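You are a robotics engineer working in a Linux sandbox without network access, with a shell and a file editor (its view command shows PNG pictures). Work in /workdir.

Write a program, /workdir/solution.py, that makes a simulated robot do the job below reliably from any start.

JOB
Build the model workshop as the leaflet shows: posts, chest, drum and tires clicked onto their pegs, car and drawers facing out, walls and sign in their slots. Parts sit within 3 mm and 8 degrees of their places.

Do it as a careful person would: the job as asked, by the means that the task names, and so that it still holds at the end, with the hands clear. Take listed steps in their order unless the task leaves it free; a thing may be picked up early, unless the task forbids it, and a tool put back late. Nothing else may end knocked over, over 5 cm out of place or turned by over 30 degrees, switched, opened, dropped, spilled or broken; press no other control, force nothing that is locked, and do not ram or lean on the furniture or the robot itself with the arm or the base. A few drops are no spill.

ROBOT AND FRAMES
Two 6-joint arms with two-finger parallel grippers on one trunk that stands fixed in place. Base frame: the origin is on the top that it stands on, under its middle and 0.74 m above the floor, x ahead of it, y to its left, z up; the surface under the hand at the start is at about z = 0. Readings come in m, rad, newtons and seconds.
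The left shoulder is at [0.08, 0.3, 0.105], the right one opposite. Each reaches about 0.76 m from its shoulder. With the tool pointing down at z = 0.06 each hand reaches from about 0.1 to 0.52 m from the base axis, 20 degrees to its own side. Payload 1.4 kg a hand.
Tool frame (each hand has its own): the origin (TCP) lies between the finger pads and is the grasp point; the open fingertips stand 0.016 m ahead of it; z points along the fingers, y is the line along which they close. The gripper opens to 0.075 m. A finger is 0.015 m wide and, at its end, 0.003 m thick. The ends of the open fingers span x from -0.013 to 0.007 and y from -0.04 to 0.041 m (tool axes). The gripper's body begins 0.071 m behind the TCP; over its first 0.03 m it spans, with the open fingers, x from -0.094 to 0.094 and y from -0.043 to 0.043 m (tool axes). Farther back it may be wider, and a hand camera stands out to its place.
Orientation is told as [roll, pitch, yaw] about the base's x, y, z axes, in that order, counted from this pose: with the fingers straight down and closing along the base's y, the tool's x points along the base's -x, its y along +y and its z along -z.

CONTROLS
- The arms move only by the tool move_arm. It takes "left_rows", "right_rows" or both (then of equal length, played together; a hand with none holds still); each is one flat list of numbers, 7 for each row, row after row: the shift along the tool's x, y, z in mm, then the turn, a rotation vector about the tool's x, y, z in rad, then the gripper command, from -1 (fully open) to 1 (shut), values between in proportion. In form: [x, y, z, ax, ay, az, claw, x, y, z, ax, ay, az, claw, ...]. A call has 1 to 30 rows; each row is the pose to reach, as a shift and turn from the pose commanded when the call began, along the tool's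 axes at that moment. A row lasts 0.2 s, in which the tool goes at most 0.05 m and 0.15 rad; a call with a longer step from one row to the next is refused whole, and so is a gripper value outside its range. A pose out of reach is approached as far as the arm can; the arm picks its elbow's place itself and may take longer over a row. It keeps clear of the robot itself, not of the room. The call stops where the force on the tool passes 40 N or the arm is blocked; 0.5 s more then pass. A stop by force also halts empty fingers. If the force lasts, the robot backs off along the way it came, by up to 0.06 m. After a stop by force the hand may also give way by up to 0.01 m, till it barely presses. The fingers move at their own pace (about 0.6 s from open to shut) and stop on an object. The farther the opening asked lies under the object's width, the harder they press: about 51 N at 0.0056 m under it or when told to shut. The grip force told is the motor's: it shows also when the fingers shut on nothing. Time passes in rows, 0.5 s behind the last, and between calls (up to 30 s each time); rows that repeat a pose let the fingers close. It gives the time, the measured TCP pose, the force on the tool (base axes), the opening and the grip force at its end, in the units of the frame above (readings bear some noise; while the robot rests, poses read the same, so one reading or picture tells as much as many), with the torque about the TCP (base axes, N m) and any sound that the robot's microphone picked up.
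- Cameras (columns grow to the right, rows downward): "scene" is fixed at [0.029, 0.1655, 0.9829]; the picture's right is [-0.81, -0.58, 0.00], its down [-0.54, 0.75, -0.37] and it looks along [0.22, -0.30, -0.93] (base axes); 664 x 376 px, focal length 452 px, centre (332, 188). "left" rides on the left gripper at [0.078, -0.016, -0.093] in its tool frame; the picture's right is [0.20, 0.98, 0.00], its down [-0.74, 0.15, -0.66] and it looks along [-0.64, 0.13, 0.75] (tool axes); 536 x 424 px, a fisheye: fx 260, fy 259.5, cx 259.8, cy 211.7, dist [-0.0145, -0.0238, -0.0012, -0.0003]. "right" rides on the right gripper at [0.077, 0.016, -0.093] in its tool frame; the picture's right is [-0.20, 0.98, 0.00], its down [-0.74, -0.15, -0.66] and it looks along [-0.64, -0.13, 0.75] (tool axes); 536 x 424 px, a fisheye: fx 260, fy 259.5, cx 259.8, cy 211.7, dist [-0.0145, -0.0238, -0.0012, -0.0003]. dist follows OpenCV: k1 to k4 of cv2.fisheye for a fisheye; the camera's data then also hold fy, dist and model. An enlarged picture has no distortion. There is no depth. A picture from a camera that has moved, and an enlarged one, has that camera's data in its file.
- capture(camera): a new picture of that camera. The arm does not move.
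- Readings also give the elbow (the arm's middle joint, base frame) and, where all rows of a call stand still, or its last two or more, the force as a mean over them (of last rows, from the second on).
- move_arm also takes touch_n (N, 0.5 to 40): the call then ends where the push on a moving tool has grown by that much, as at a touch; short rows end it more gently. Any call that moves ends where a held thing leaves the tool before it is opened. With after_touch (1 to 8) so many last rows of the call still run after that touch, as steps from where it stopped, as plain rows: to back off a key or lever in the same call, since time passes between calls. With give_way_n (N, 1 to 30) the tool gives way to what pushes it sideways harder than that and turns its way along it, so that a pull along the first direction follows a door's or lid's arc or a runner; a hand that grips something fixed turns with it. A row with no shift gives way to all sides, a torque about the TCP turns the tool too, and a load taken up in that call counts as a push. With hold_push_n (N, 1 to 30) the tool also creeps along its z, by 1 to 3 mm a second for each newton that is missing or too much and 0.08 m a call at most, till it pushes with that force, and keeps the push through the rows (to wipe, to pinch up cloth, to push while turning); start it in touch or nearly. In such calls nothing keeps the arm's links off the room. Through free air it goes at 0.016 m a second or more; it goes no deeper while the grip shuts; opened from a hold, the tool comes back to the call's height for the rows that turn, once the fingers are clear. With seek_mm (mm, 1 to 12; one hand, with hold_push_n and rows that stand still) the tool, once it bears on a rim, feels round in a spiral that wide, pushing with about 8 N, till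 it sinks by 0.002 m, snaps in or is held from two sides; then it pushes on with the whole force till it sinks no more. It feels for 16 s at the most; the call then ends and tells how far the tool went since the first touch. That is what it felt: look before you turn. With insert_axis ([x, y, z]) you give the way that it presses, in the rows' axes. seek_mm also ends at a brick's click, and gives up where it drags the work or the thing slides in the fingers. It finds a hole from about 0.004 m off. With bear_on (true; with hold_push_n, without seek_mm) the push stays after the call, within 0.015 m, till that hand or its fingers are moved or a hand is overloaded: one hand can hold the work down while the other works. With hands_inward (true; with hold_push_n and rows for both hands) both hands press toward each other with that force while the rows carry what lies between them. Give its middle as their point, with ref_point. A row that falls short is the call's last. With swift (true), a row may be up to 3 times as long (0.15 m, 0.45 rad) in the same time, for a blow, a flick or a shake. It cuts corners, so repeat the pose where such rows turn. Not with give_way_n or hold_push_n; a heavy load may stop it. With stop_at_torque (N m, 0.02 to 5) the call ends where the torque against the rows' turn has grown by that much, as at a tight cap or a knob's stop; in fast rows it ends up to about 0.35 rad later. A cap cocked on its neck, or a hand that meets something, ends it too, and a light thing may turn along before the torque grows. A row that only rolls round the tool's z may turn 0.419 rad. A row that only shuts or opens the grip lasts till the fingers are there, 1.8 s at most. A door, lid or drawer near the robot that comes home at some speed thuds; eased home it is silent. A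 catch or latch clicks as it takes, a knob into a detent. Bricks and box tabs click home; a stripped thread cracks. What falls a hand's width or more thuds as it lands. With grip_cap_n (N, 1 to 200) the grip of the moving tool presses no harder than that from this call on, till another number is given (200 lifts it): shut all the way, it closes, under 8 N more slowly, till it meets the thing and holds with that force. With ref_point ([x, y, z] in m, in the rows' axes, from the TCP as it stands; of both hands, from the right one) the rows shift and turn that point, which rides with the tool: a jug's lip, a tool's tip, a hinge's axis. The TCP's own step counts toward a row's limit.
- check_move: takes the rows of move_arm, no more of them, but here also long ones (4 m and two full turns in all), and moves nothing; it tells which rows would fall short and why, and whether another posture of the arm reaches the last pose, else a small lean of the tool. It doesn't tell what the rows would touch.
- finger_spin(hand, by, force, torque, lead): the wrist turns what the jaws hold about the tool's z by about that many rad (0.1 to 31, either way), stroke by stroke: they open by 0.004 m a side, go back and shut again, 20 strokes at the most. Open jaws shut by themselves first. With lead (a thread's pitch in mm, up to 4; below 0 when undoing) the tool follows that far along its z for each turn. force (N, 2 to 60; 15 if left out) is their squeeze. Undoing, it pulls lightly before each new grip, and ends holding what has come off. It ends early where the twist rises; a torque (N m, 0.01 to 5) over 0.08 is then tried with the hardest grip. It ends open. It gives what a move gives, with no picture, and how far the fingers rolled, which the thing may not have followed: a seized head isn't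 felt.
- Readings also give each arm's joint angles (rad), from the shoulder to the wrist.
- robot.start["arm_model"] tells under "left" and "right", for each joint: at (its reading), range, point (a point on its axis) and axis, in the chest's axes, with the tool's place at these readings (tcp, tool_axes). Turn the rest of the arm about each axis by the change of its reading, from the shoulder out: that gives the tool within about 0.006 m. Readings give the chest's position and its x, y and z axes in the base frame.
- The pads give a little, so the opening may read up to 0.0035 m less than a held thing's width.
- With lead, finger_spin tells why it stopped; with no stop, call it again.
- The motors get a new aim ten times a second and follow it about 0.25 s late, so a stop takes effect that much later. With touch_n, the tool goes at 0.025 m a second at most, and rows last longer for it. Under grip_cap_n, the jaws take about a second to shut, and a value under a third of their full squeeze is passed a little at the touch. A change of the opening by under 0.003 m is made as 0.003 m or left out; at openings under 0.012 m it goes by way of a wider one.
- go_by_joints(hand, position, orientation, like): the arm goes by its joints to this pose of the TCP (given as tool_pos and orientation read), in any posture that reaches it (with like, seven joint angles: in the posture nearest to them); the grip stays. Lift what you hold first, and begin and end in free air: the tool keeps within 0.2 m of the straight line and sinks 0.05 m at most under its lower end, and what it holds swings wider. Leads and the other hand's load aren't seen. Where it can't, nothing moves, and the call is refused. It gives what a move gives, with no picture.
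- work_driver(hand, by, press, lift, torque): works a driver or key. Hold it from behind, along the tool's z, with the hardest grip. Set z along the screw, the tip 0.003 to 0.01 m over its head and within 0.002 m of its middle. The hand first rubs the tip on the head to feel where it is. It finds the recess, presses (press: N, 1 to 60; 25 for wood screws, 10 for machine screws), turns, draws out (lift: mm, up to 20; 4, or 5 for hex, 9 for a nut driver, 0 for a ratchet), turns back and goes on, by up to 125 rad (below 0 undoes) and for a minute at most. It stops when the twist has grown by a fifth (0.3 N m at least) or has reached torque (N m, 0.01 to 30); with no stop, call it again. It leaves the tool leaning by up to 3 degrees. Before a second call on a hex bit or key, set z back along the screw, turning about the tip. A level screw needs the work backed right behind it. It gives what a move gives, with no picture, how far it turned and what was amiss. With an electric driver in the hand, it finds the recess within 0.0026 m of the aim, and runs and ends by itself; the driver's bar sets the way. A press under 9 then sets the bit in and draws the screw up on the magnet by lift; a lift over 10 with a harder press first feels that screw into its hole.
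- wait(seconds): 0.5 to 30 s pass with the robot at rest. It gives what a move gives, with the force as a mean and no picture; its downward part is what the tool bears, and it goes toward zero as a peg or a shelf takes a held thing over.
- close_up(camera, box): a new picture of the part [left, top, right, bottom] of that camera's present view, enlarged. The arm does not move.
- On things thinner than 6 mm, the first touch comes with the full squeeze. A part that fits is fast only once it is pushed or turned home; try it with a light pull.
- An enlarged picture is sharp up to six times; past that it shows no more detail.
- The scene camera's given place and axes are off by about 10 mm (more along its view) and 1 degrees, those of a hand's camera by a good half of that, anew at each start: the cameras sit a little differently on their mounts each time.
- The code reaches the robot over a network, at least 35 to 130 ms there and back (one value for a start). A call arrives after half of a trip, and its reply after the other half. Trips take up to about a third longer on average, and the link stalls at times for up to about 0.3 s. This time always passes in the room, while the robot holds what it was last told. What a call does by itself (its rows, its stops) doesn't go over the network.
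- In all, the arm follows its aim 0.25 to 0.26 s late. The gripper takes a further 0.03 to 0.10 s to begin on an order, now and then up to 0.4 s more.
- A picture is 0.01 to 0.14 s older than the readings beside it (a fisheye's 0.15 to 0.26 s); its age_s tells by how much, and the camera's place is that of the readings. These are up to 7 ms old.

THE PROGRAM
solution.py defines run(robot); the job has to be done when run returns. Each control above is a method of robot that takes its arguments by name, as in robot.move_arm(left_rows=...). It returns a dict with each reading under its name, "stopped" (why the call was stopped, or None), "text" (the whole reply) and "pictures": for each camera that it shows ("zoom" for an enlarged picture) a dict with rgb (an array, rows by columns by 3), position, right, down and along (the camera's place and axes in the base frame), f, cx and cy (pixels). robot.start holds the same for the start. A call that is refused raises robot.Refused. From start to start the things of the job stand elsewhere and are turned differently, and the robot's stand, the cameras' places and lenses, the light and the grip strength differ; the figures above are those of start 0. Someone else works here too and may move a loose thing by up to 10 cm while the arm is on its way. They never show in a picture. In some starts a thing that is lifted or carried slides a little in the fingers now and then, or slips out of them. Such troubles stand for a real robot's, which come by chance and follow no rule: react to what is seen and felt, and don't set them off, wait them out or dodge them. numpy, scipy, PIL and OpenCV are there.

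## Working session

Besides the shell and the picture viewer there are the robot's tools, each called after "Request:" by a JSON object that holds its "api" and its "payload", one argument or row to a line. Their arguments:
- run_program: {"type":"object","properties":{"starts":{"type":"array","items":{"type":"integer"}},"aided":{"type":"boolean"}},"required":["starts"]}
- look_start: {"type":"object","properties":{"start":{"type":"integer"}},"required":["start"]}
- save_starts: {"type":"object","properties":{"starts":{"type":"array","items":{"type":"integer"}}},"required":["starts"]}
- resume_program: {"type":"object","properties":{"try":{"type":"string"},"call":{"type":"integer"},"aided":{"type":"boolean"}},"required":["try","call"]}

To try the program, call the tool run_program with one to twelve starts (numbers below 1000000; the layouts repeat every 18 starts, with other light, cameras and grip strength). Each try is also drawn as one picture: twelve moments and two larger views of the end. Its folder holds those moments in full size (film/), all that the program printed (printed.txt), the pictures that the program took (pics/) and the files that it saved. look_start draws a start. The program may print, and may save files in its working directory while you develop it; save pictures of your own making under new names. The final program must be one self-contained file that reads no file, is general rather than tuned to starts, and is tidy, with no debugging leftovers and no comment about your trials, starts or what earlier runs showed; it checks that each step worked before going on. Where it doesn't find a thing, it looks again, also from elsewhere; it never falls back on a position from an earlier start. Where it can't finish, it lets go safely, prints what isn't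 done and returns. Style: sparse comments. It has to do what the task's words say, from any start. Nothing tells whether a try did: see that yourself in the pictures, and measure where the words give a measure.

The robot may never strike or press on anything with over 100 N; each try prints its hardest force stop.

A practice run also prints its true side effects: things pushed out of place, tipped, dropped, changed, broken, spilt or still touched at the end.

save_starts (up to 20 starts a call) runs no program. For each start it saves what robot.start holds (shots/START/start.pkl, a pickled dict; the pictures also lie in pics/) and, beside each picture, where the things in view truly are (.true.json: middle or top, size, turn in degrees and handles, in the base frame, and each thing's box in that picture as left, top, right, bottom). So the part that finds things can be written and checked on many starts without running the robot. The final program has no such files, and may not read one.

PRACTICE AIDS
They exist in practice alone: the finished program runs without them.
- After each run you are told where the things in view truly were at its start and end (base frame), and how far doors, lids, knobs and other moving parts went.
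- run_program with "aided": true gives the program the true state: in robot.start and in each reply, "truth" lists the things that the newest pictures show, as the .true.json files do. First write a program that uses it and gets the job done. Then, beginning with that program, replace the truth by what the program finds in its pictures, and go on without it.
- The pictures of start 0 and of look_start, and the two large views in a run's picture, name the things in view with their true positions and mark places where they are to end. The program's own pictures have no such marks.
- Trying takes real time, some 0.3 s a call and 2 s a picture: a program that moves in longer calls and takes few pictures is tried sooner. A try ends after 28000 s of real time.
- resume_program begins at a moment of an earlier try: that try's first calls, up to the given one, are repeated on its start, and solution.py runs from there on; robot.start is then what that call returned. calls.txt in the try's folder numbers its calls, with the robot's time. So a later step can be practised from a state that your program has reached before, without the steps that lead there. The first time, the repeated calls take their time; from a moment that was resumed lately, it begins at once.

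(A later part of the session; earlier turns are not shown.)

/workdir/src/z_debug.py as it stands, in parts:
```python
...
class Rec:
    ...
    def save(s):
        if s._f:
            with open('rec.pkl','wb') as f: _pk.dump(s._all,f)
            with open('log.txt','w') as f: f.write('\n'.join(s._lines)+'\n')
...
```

View /workdir/runs/032_start202/film.png

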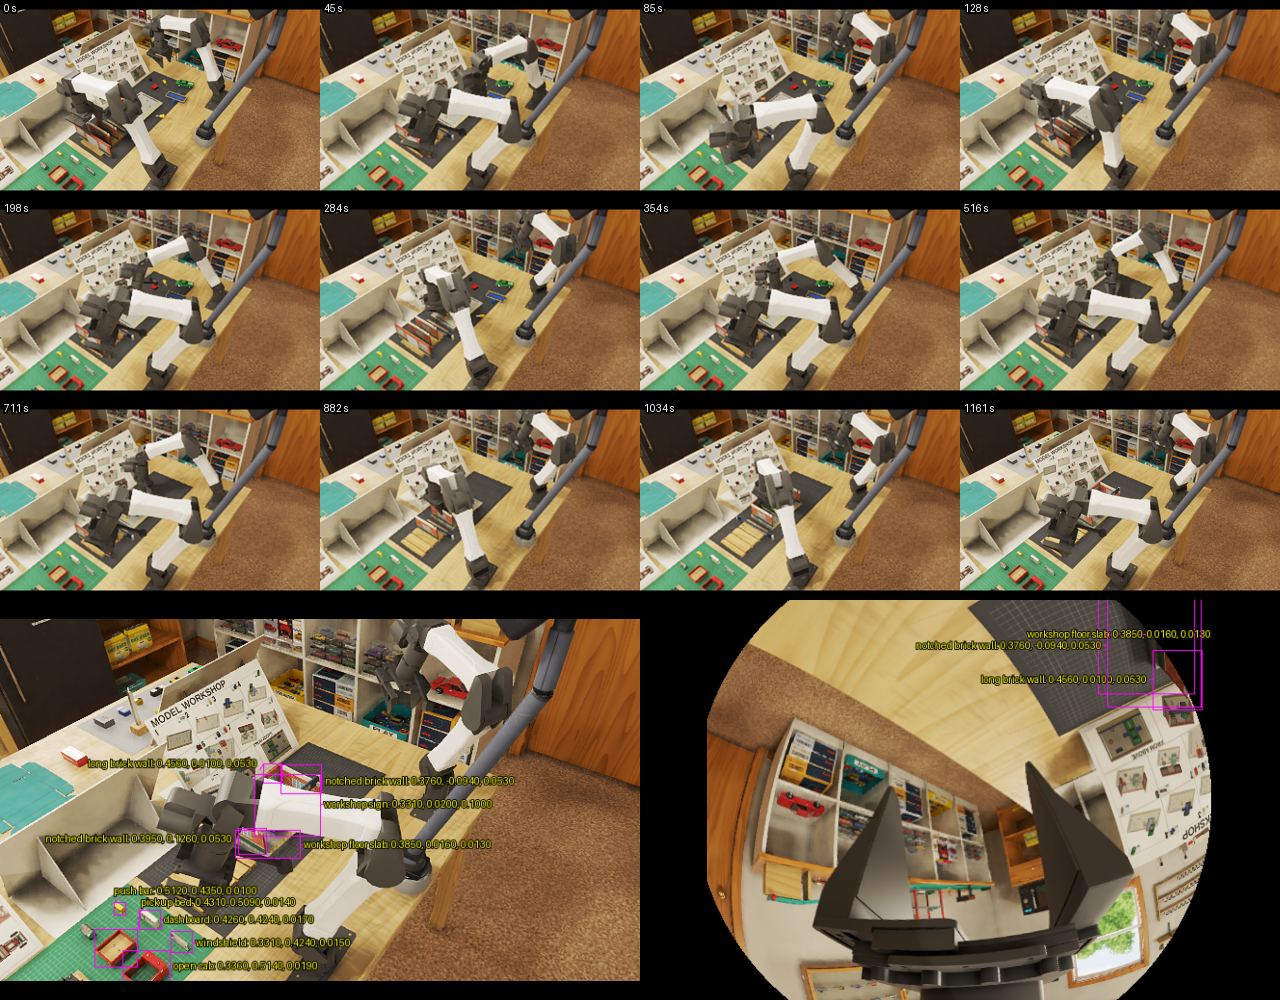

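View /workdir/runs/032_start206/film.png

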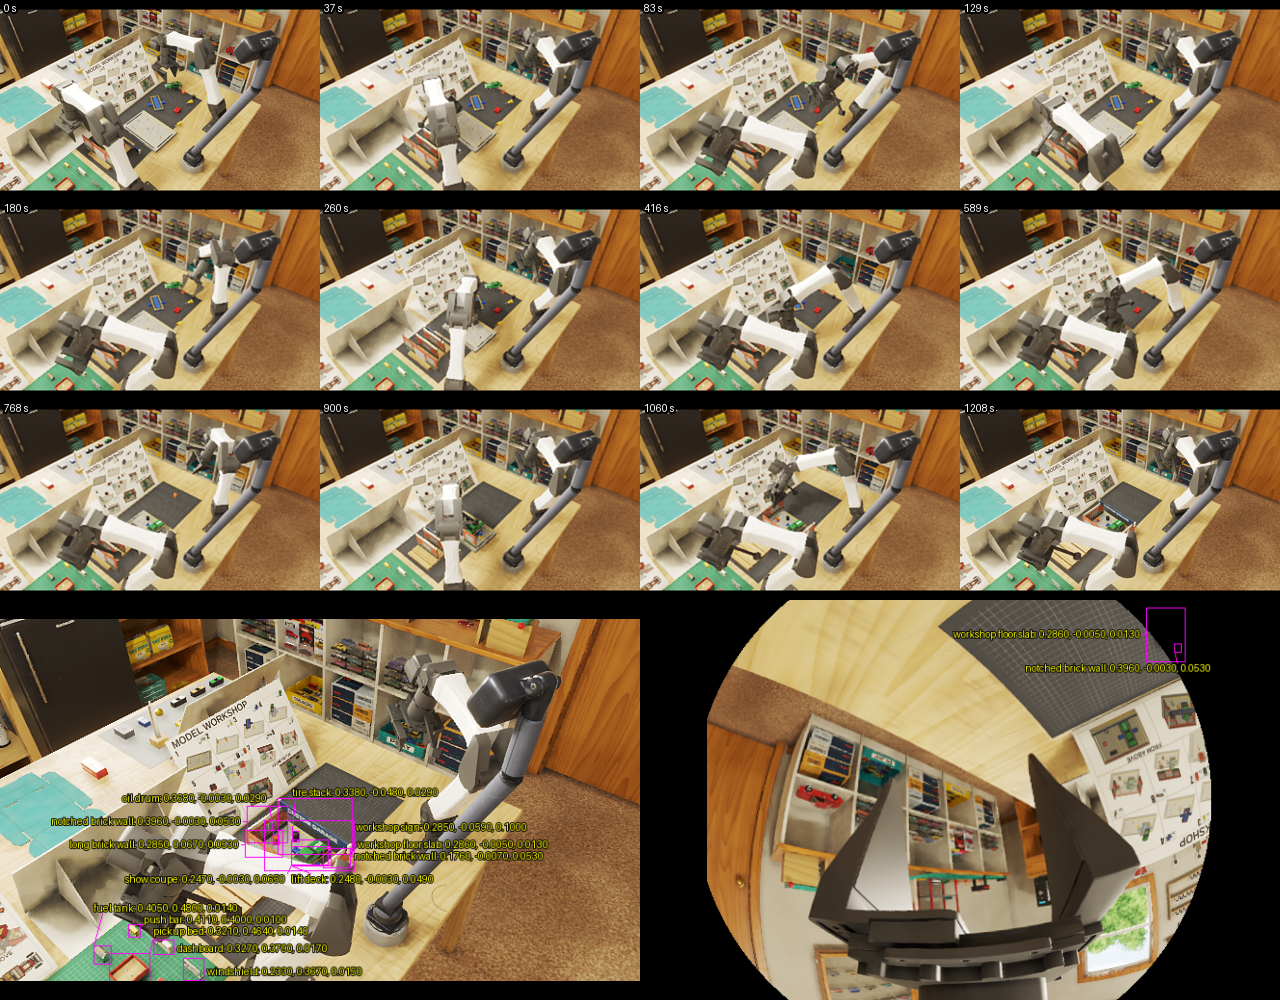

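View /workdir/runs/032_start209/film.png

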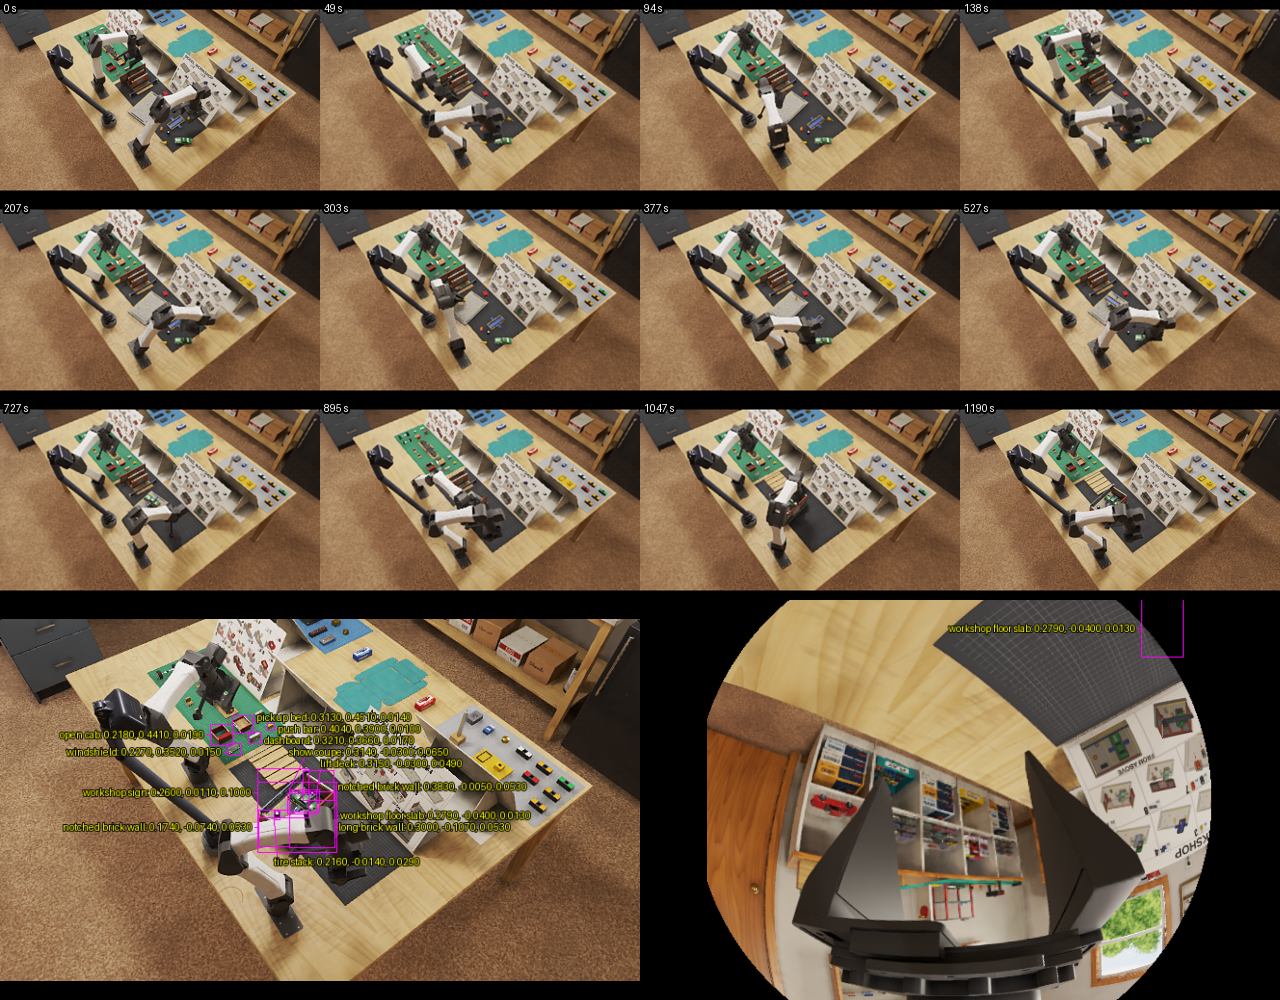

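View /workdir/runs/032_start210/film.png

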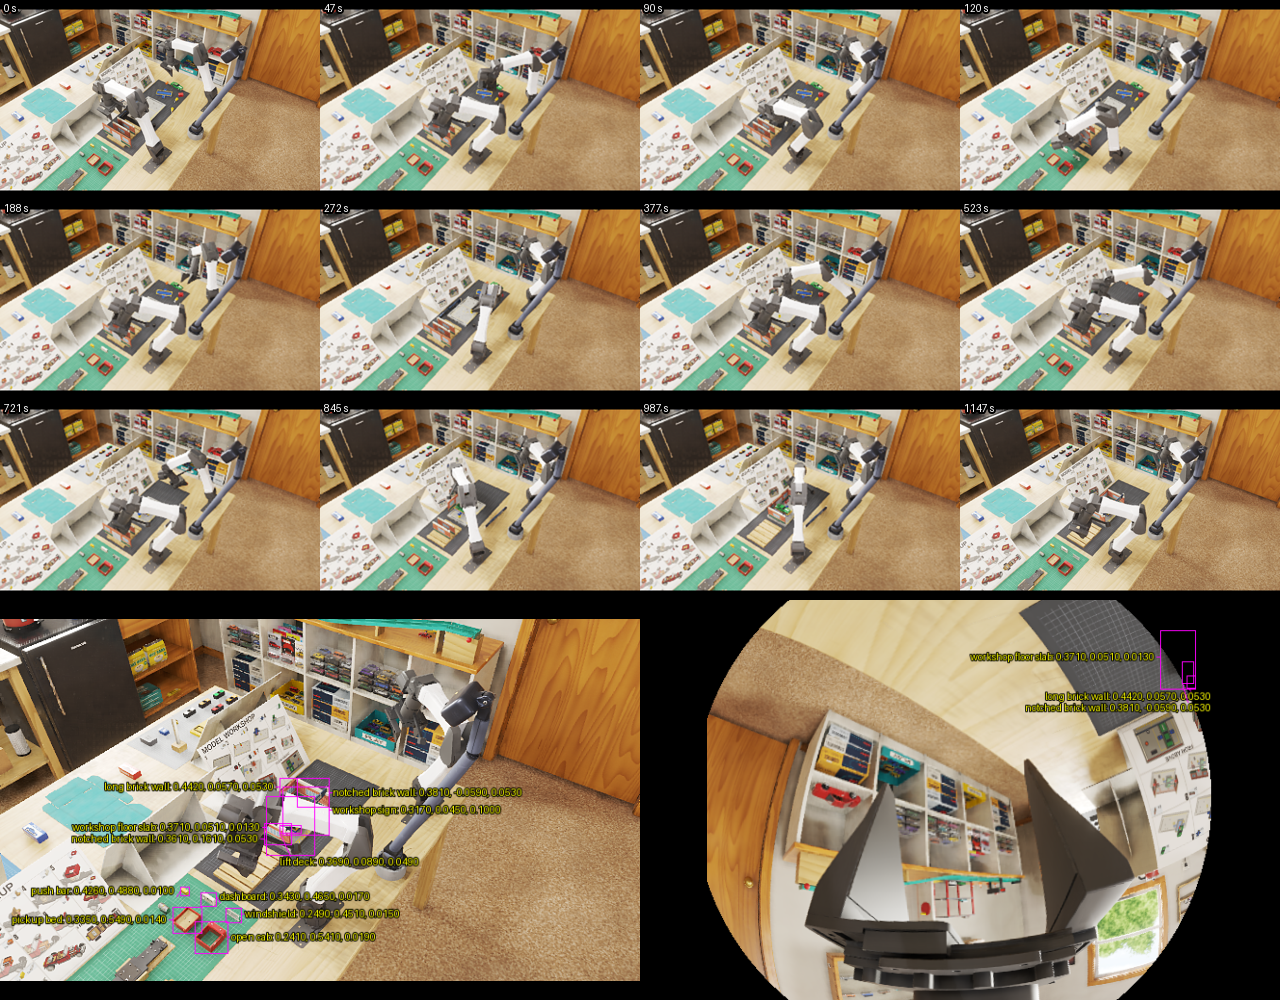

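```bash
cd /workdir && for s in 202 206 209 210; do echo == $s; cat runs/032_start$s/printed.txt | tail -5; ls runs/032_start$s/pics/*.png | tail -14 | xargs -n1 basename | tr '\n' ' '; echo; tail -22 runs/032_start$s/calls.txt | cut -c1-140; done
```

```text
== 202
the workshop is built
813_zoom.png 816_zoom.png 817_zoom.png 819_zoom.png 820_zoom.png 822_zoom.png 823_zoom.png 826_zoom.png 827_zoom.png 829_zoom.png 830_right.png 831_zoom.png 833_zoom.png 834_zoom.png 
759 1132.2 s close_up
760 1135.5 s move_arm
761 1138.8 s move_arm
762 1138.9 s close_up
763 1139.3 s close_up
764 1141.5 s move_arm
765 1141.6 s close_up
766 1142.0 s close_up
767 1146.3 s move_arm
768 1146.3 s close_up
769 1146.6 s close_up
770 1150.5 s move_arm
771 1150.5 s close_up
772 1150.9 s close_up
773 1153.5 s move_arm
774 1153.6 s close_up
775 1153.8 s capture
776 1154.0 s close_up
777 1156.8 s move_arm
778 1156.9 s close_up
779 1157.3 s close_up
780 1161.3 s move_arm
== 206
the drum is not where it was
the workshop is built
789_zoom.png 790_right.png 794_zoom.png 795_zoom.png 797_zoom.png 798_zoom.png 800_zoom.png 801_zoom.png 803_zoom.png 804_zoom.png 806_zoom.png 807_zoom.png 809_zoom.png 810_zoom.png 
733 1178.4 s capture
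734 1180.1 s move_arm
735 1181.7 s move_arm
736 1185.7 s move_arm
737 1185.8 s close_up
738 1186.3 s close_up
739 1188.6 s move_arm
740 1188.7 s close_up
741 1189.2 s close_up
742 1191.7 s move_arm
743 1191.8 s close_up
744 1192.3 s close_up
745 1195.2 s move_arm
746 1195.4 s close_up
747 1195.8 s close_up
748 1198.4 s move_arm
749 1198.5 s close_up
750 1199.0 s close_up
751 1200.9 s move_arm
752 1201.0 s close_up
753 1201.5 s close_up
754 1207.5 s move_arm
== 209
the workshop is built
834_zoom.png 835_zoom.png 837_zoom.png 838_zoom.png 840_zoom.png 841_zoom.png 843_zoom.png 844_zoom.png 846_zoom.png 847_zoom.png 849_zoom.png 850_zoom.png 852_zoom.png 853_zoom.png 
778 1165.9 s move_arm
779 1166.0 s close_up
780 1166.4 s close_up
781 1168.6 s move_arm
782 1168.7 s close_up
783 1169.0 s close_up
784 1171.0 s move_arm
785 1171.0 s close_up
786 1171.3 s close_up
787 1174.8 s move_arm
788 1174.8 s close_up
789 1175.2 s close_up
790 1178.1 s move_arm
791 1178.2 s close_up
792 1178.6 s close_up
793 1181.9 s move_arm
794 1181.9 s close_up
795 1182.2 s close_up
796 1185.0 s move_arm
797 1185.1 s close_up
798 1185.4 s close_up
799 1189.8 s move_arm
== 210
the workshop is built
783_zoom.png 784_zoom.png 786_zoom.png 787_zoom.png 789_zoom.png 790_zoom.png 793_zoom.png 794_zoom.png 797_zoom.png 798_zoom.png 801_zoom.png 802_zoom.png 804_zoom.png 805_zoom.png 
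731 1111.4 s move_arm
732 1111.4 s close_up
733 1111.7 s close_up
734 1114.6 s move_arm
735 1114.7 s close_up
736 1115.1 s close_up
737 1120.5 s move_arm
738 1123.3 s move_arm
739 1123.4 s close_up
740 1123.8 s close_up
741 1127.0 s move_arm
742 1131.0 s move_arm
743 1131.0 s close_up
744 1131.5 s close_up
745 1135.6 s move_arm
746 1138.6 s move_arm
747 1138.6 s close_up
748 1139.1 s close_up
749 1142.2 s move_arm
750 1142.2 s close_up
751 1142.7 s close_up
752 1146.9 s move_arm
```

```bash
cd /workdir && cat > /tmp/sheet.py <<'E'
import sys,glob,os
from PIL import Image, ImageDraw
for s in sys.argv[1:]:
    fs=sorted(glob.glob(f'/workdir/runs/032_start{s}/pics/*.png'))[-20:]
    W,H=380,300
    sh=Image.new('RGB',(W*5,H*4))
    for i,f in enumerate(fs):
        im=Image.open(f).convert('RGB'); im.thumbnail((W,H))
        ImageDraw.Draw(im).text((3,3),os.path.basename(f),fill=(255,255,0))
        sh.paste(im,((i%5)*W,(i//5)*H))
    sh.save(f'/tmp/end_{s}.png')
E
python3 /tmp/sheet.py 202 206 209 210
```

```text
(no output)
```

View /tmp/end_202.png

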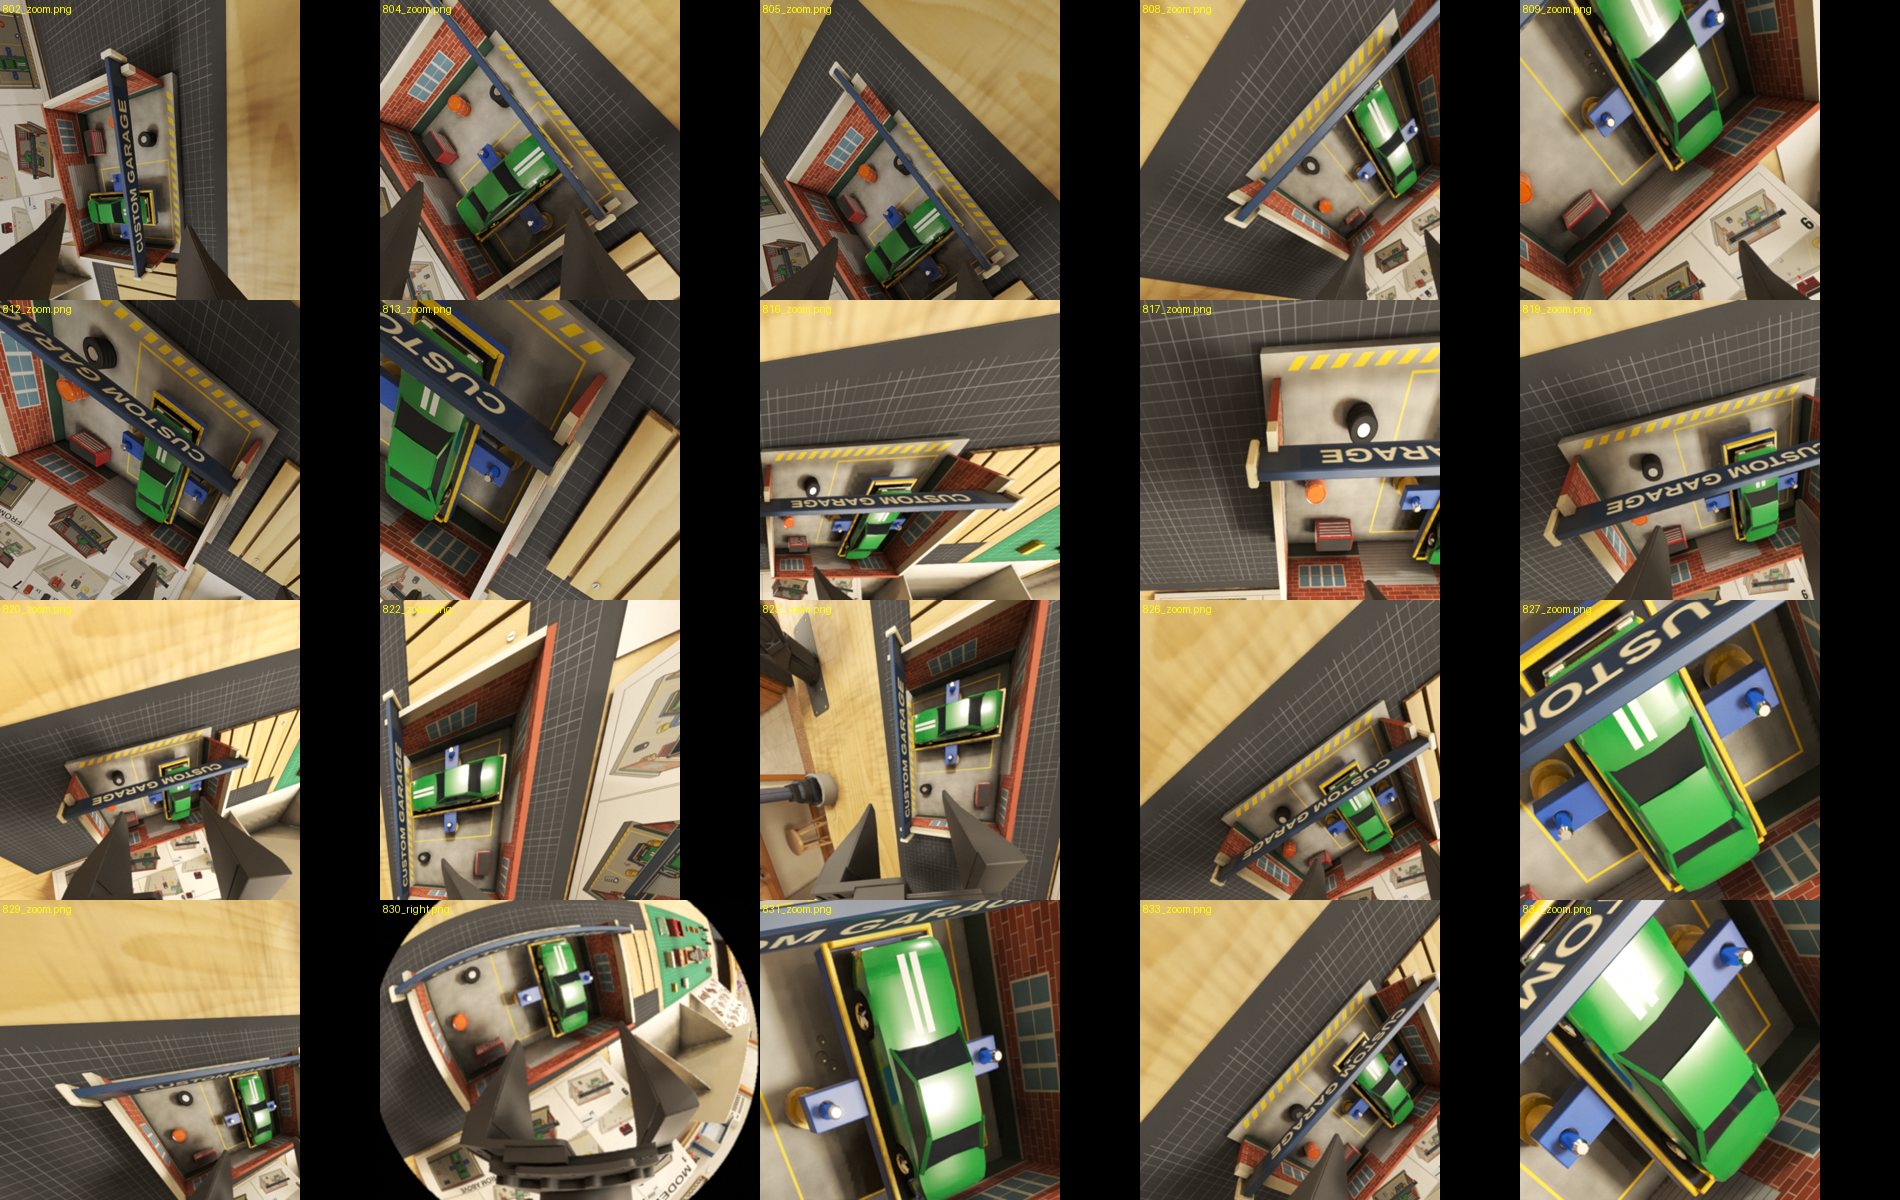

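View /tmp/end_206.png

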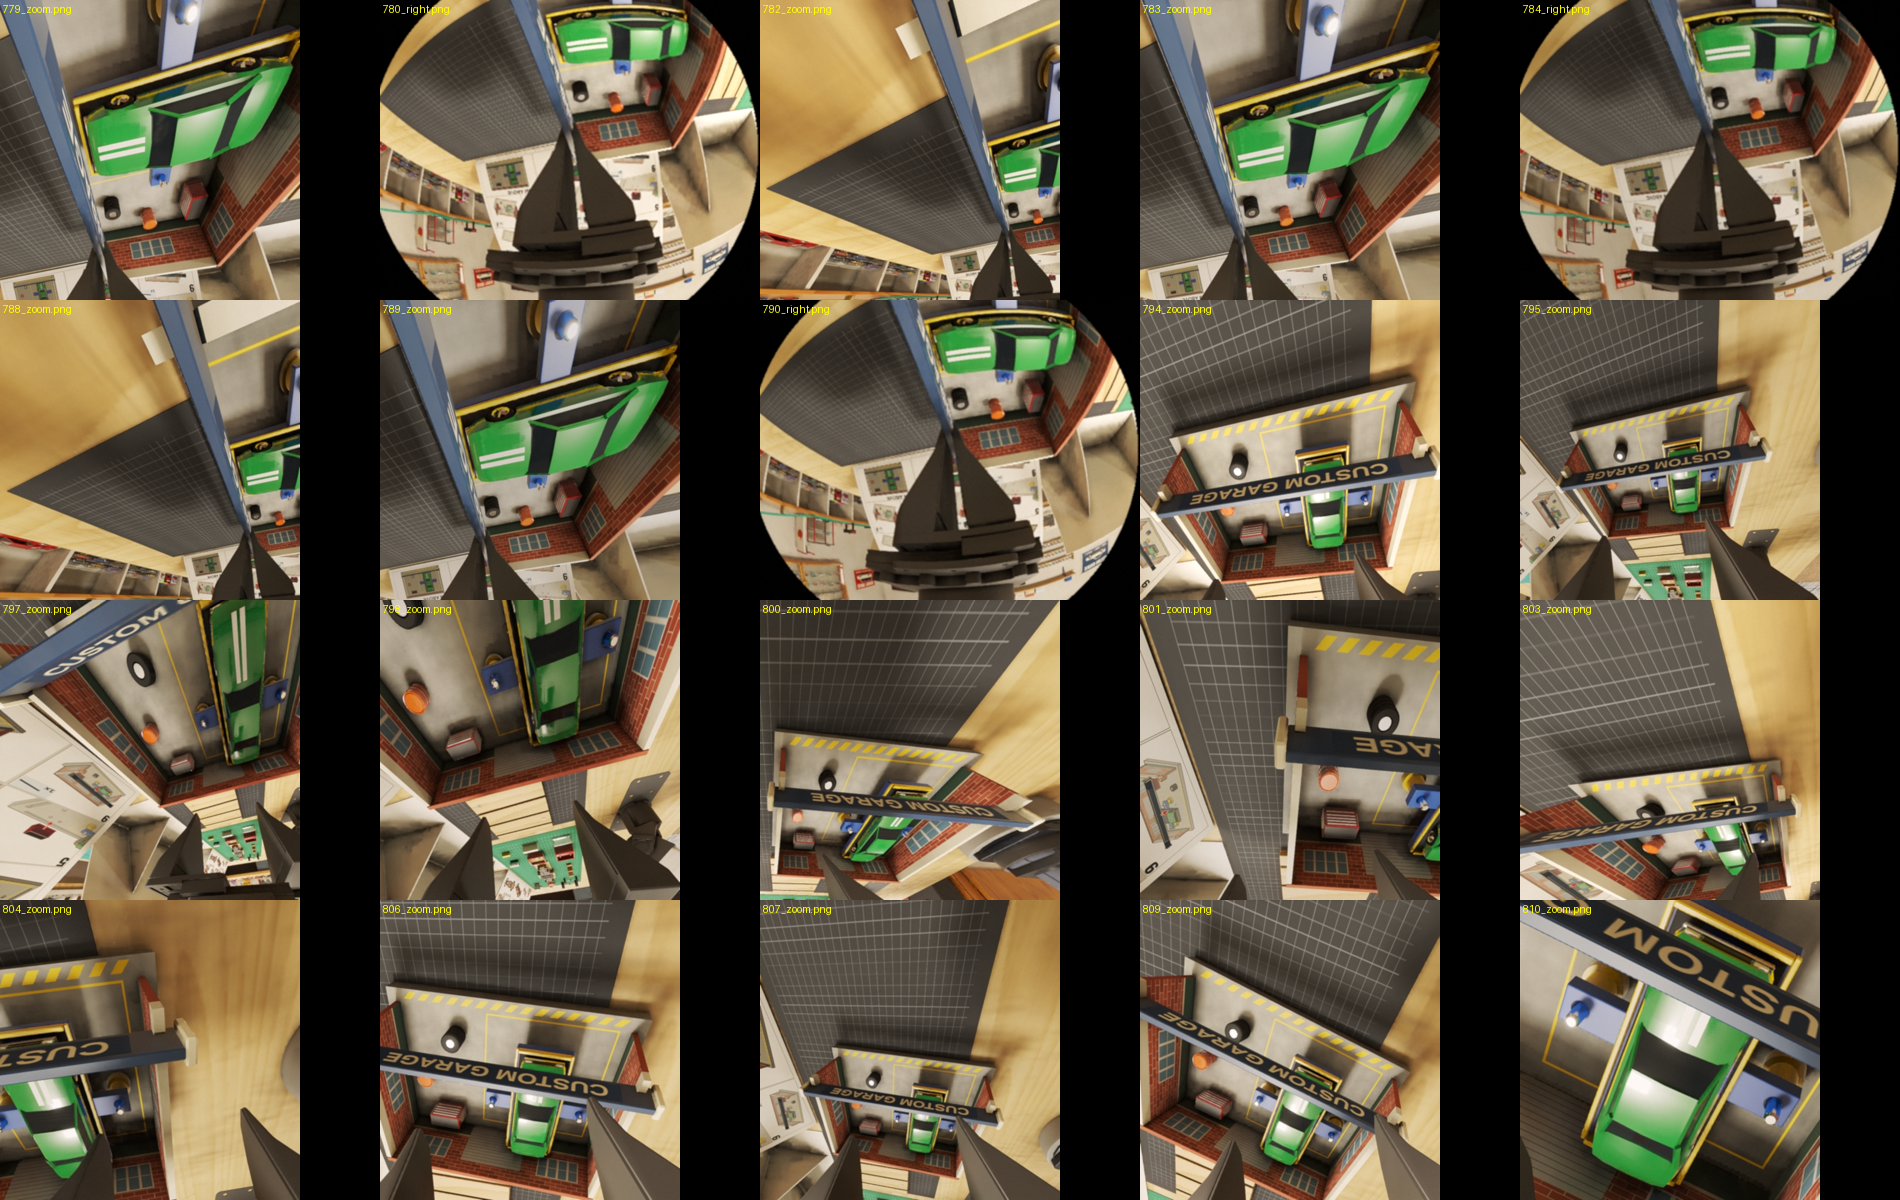

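View /tmp/end_209.png

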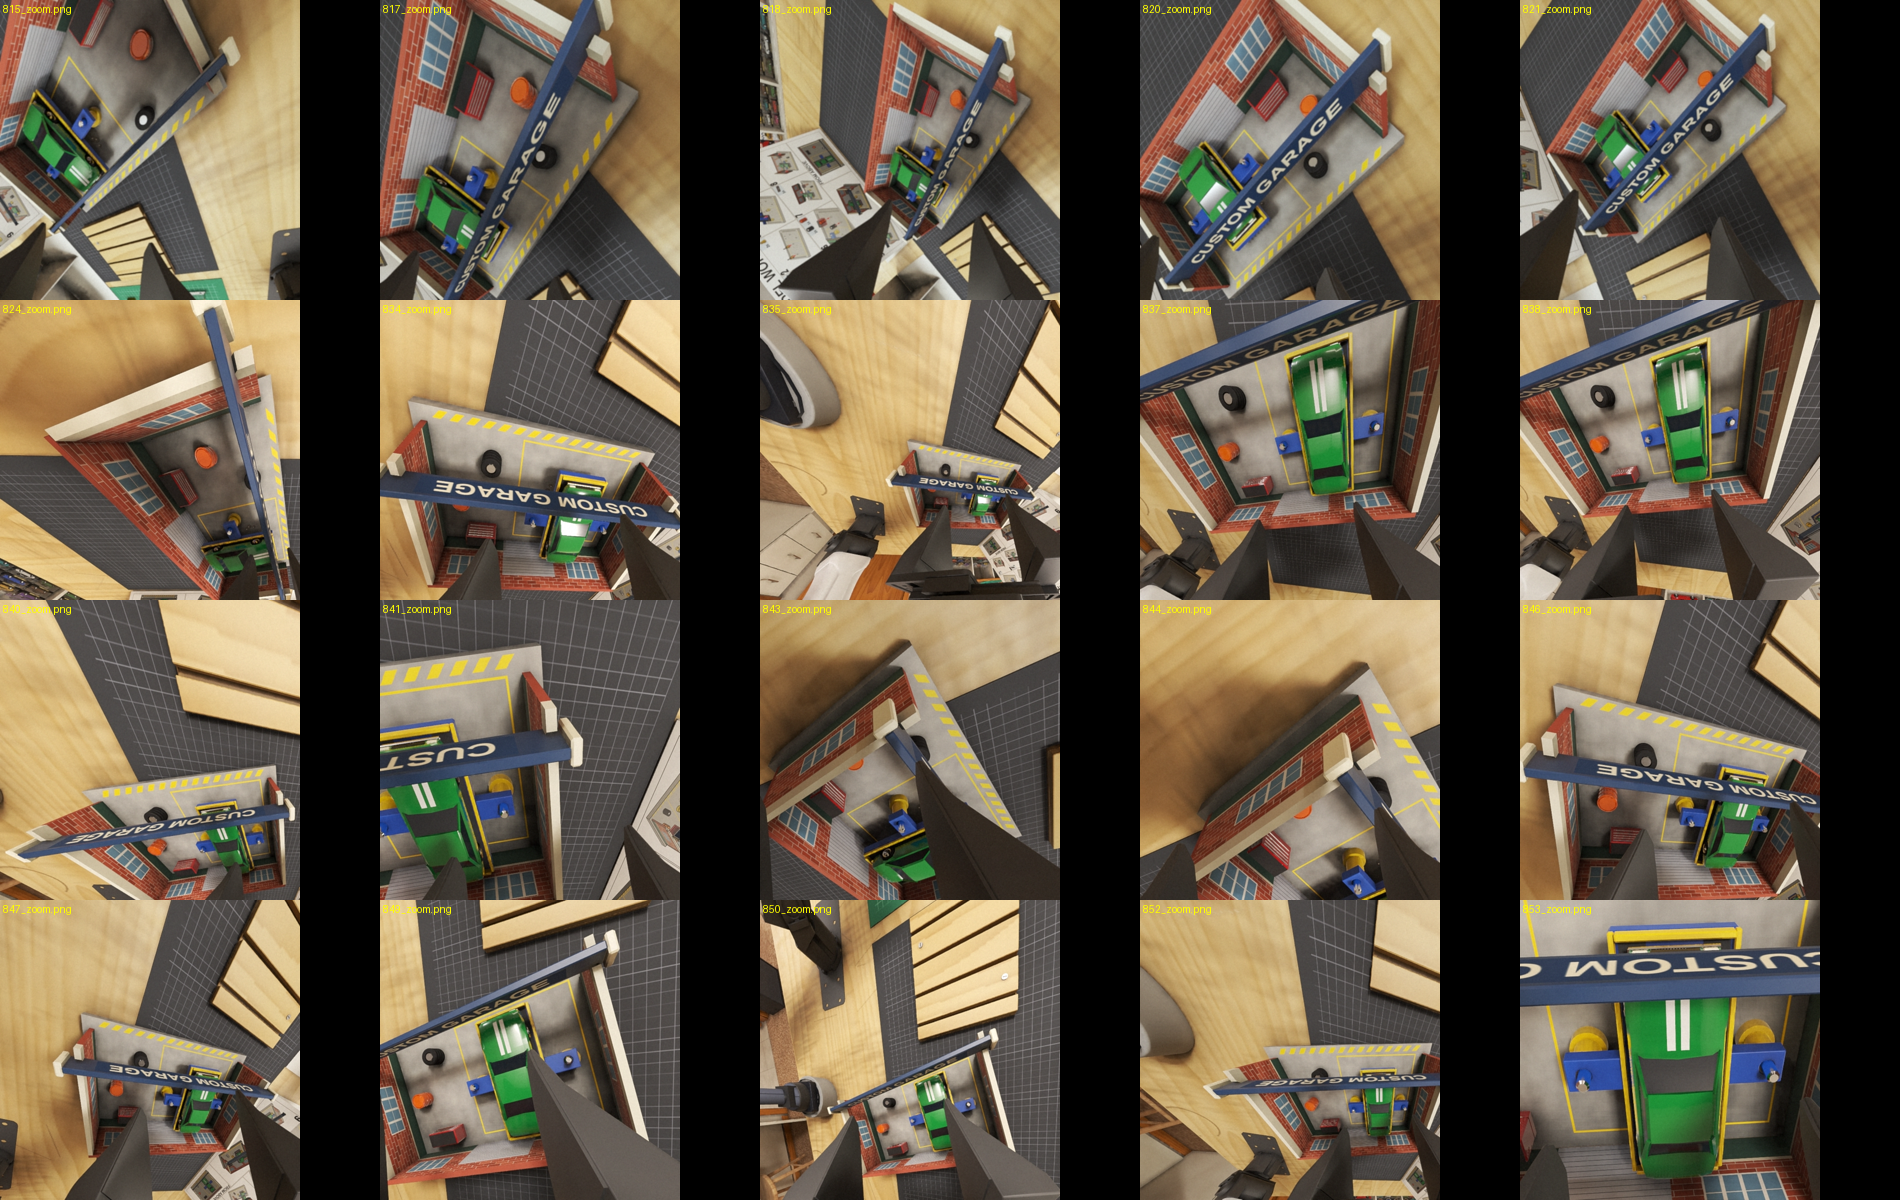

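View /tmp/end_210.png

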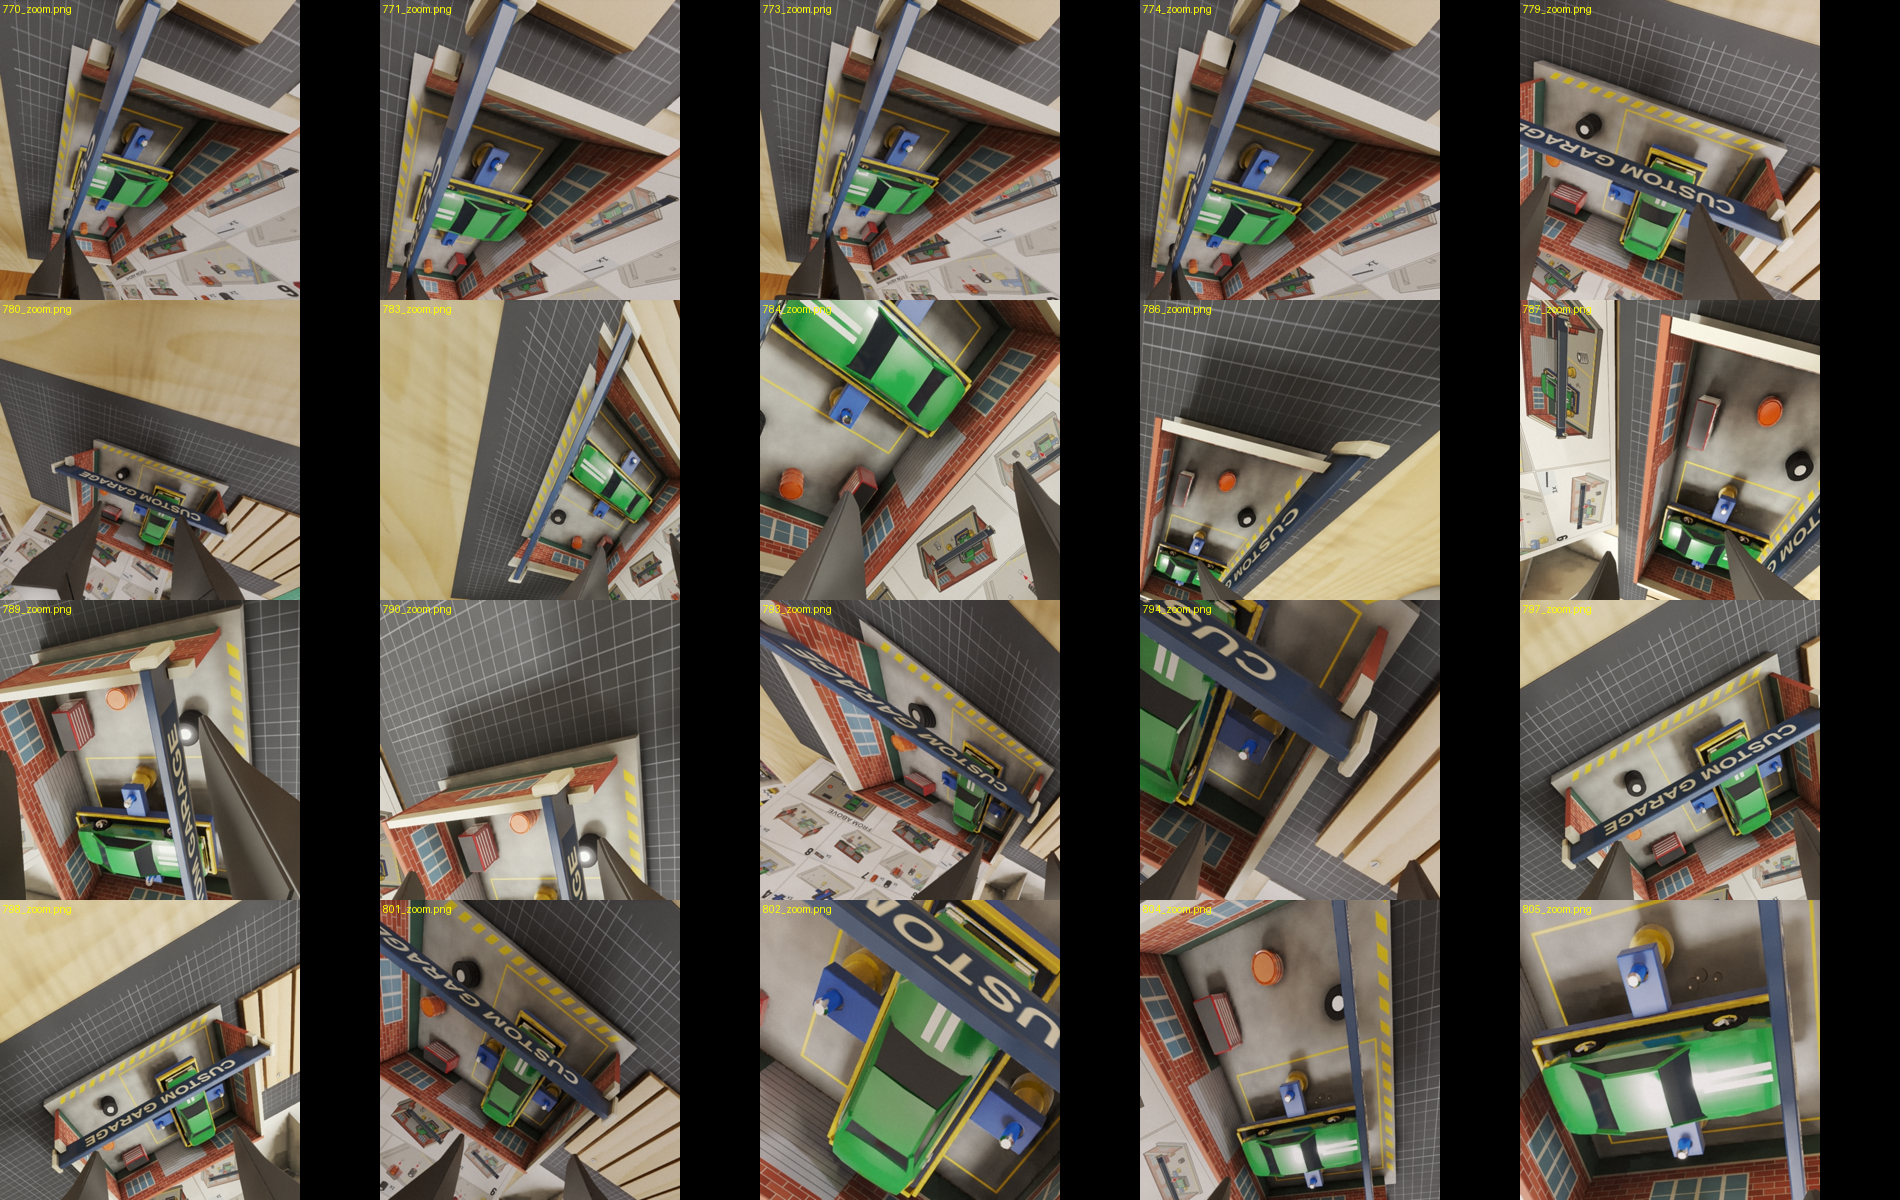

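```bash
cd /workdir && for s in $(seq 202 213); do cmp -s solution.py runs/032_start$s/solution.py && e=same || e=DIFFERS; echo "$s [$e]: $(tr '\n' ';' < runs/032_start$s/printed.txt)"; done; python3 -m py_compile solution.py && echo compiles; grep -nE "^(import|from) " solution.py; grep -nEi "truth|open\(|pickle|np\.load|imread|imwrite|\.save\(|debug|trial|start [0-9]" solution.py; echo "comments:"; grep -c "#" solution.py; sed -n 1,20p solution.py; tail -30 solution.py
```

```text
202 [same]: the workshop is built;
203 [same]: the deck is not where it was;the drum may not stand as it was put;the workshop is built;
204 [same]: the drum may not stand as it was put;the workshop is built;
205 [same]: the workshop is built;
206 [same]: the drum is not where it was;the workshop is built;
207 [same]: the workshop is built;
208 [same]: the grip on the post is amiss;the chest slipped out of the hand;the workshop is built;
209 [same]: the workshop is built;
210 [same]: the workshop is built;
211 [same]: the workshop is built;
212 [same]: the car is not where it was;the workshop is built;
213 [same]: the workshop is built;
compiles
2:import copy
3:import functools
4:import itertools
6:import cv2
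7:import numpy as np
8:from numpy.linalg import inv
9:from scipy.ndimage import gaussian_filter1d
10:from scipy.optimize import least_squares
11:from scipy.spatial import ConvexHull
12:from scipy.spatial.distance import cdist
comments:
31
"""Builds the model workshop with two arms, guided by the hand cameras."""
import copy
import functools
import itertools

import cv2
import numpy as np
from numpy.linalg import inv
from scipy.ndimage import gaussian_filter1d
from scipy.optimize import least_squares
from scipy.spatial import ConvexHull
from scipy.spatial.distance import cdist

MM = 0.001
DEG = np.pi / 180
EX, EY, EZ = np.eye(3)
HANDS = ("left", "right")


class Trouble(Exception):
    def build(self):
        for kind, seat in self.open_steps():
            if kind in (LONG_WALL, SIGN):
                self.review((CAR, *WALLS))
            if kind in (DECK, LONG_WALL):
                self.guarded(self.keep_in_reach)
            if all(other is not NEEDS.get(kind) for other, _ in self.open_steps()):
                self.do_step(kind, seat)
        self.review([SIGN])

    def finish(self):
        """Has another go at the steps that were left open."""
        if self.open_steps():
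            self.build()

    def leave(self):
        if self.rack is not None:
            self.empty_hands()
        for arm in self.arms:
            self.park(arm)


def run(robot):
    job = Job(robot)
    if job.guarded(job.take_stock):
        job.guarded(job.build)
        job.guarded(job.finish)
    job.guarded(job.leave)
    left = [kind.name for kind, _ in job.open_steps()]
    print("not done: " + ", ".join(left) if left else "the workshop is built")
```

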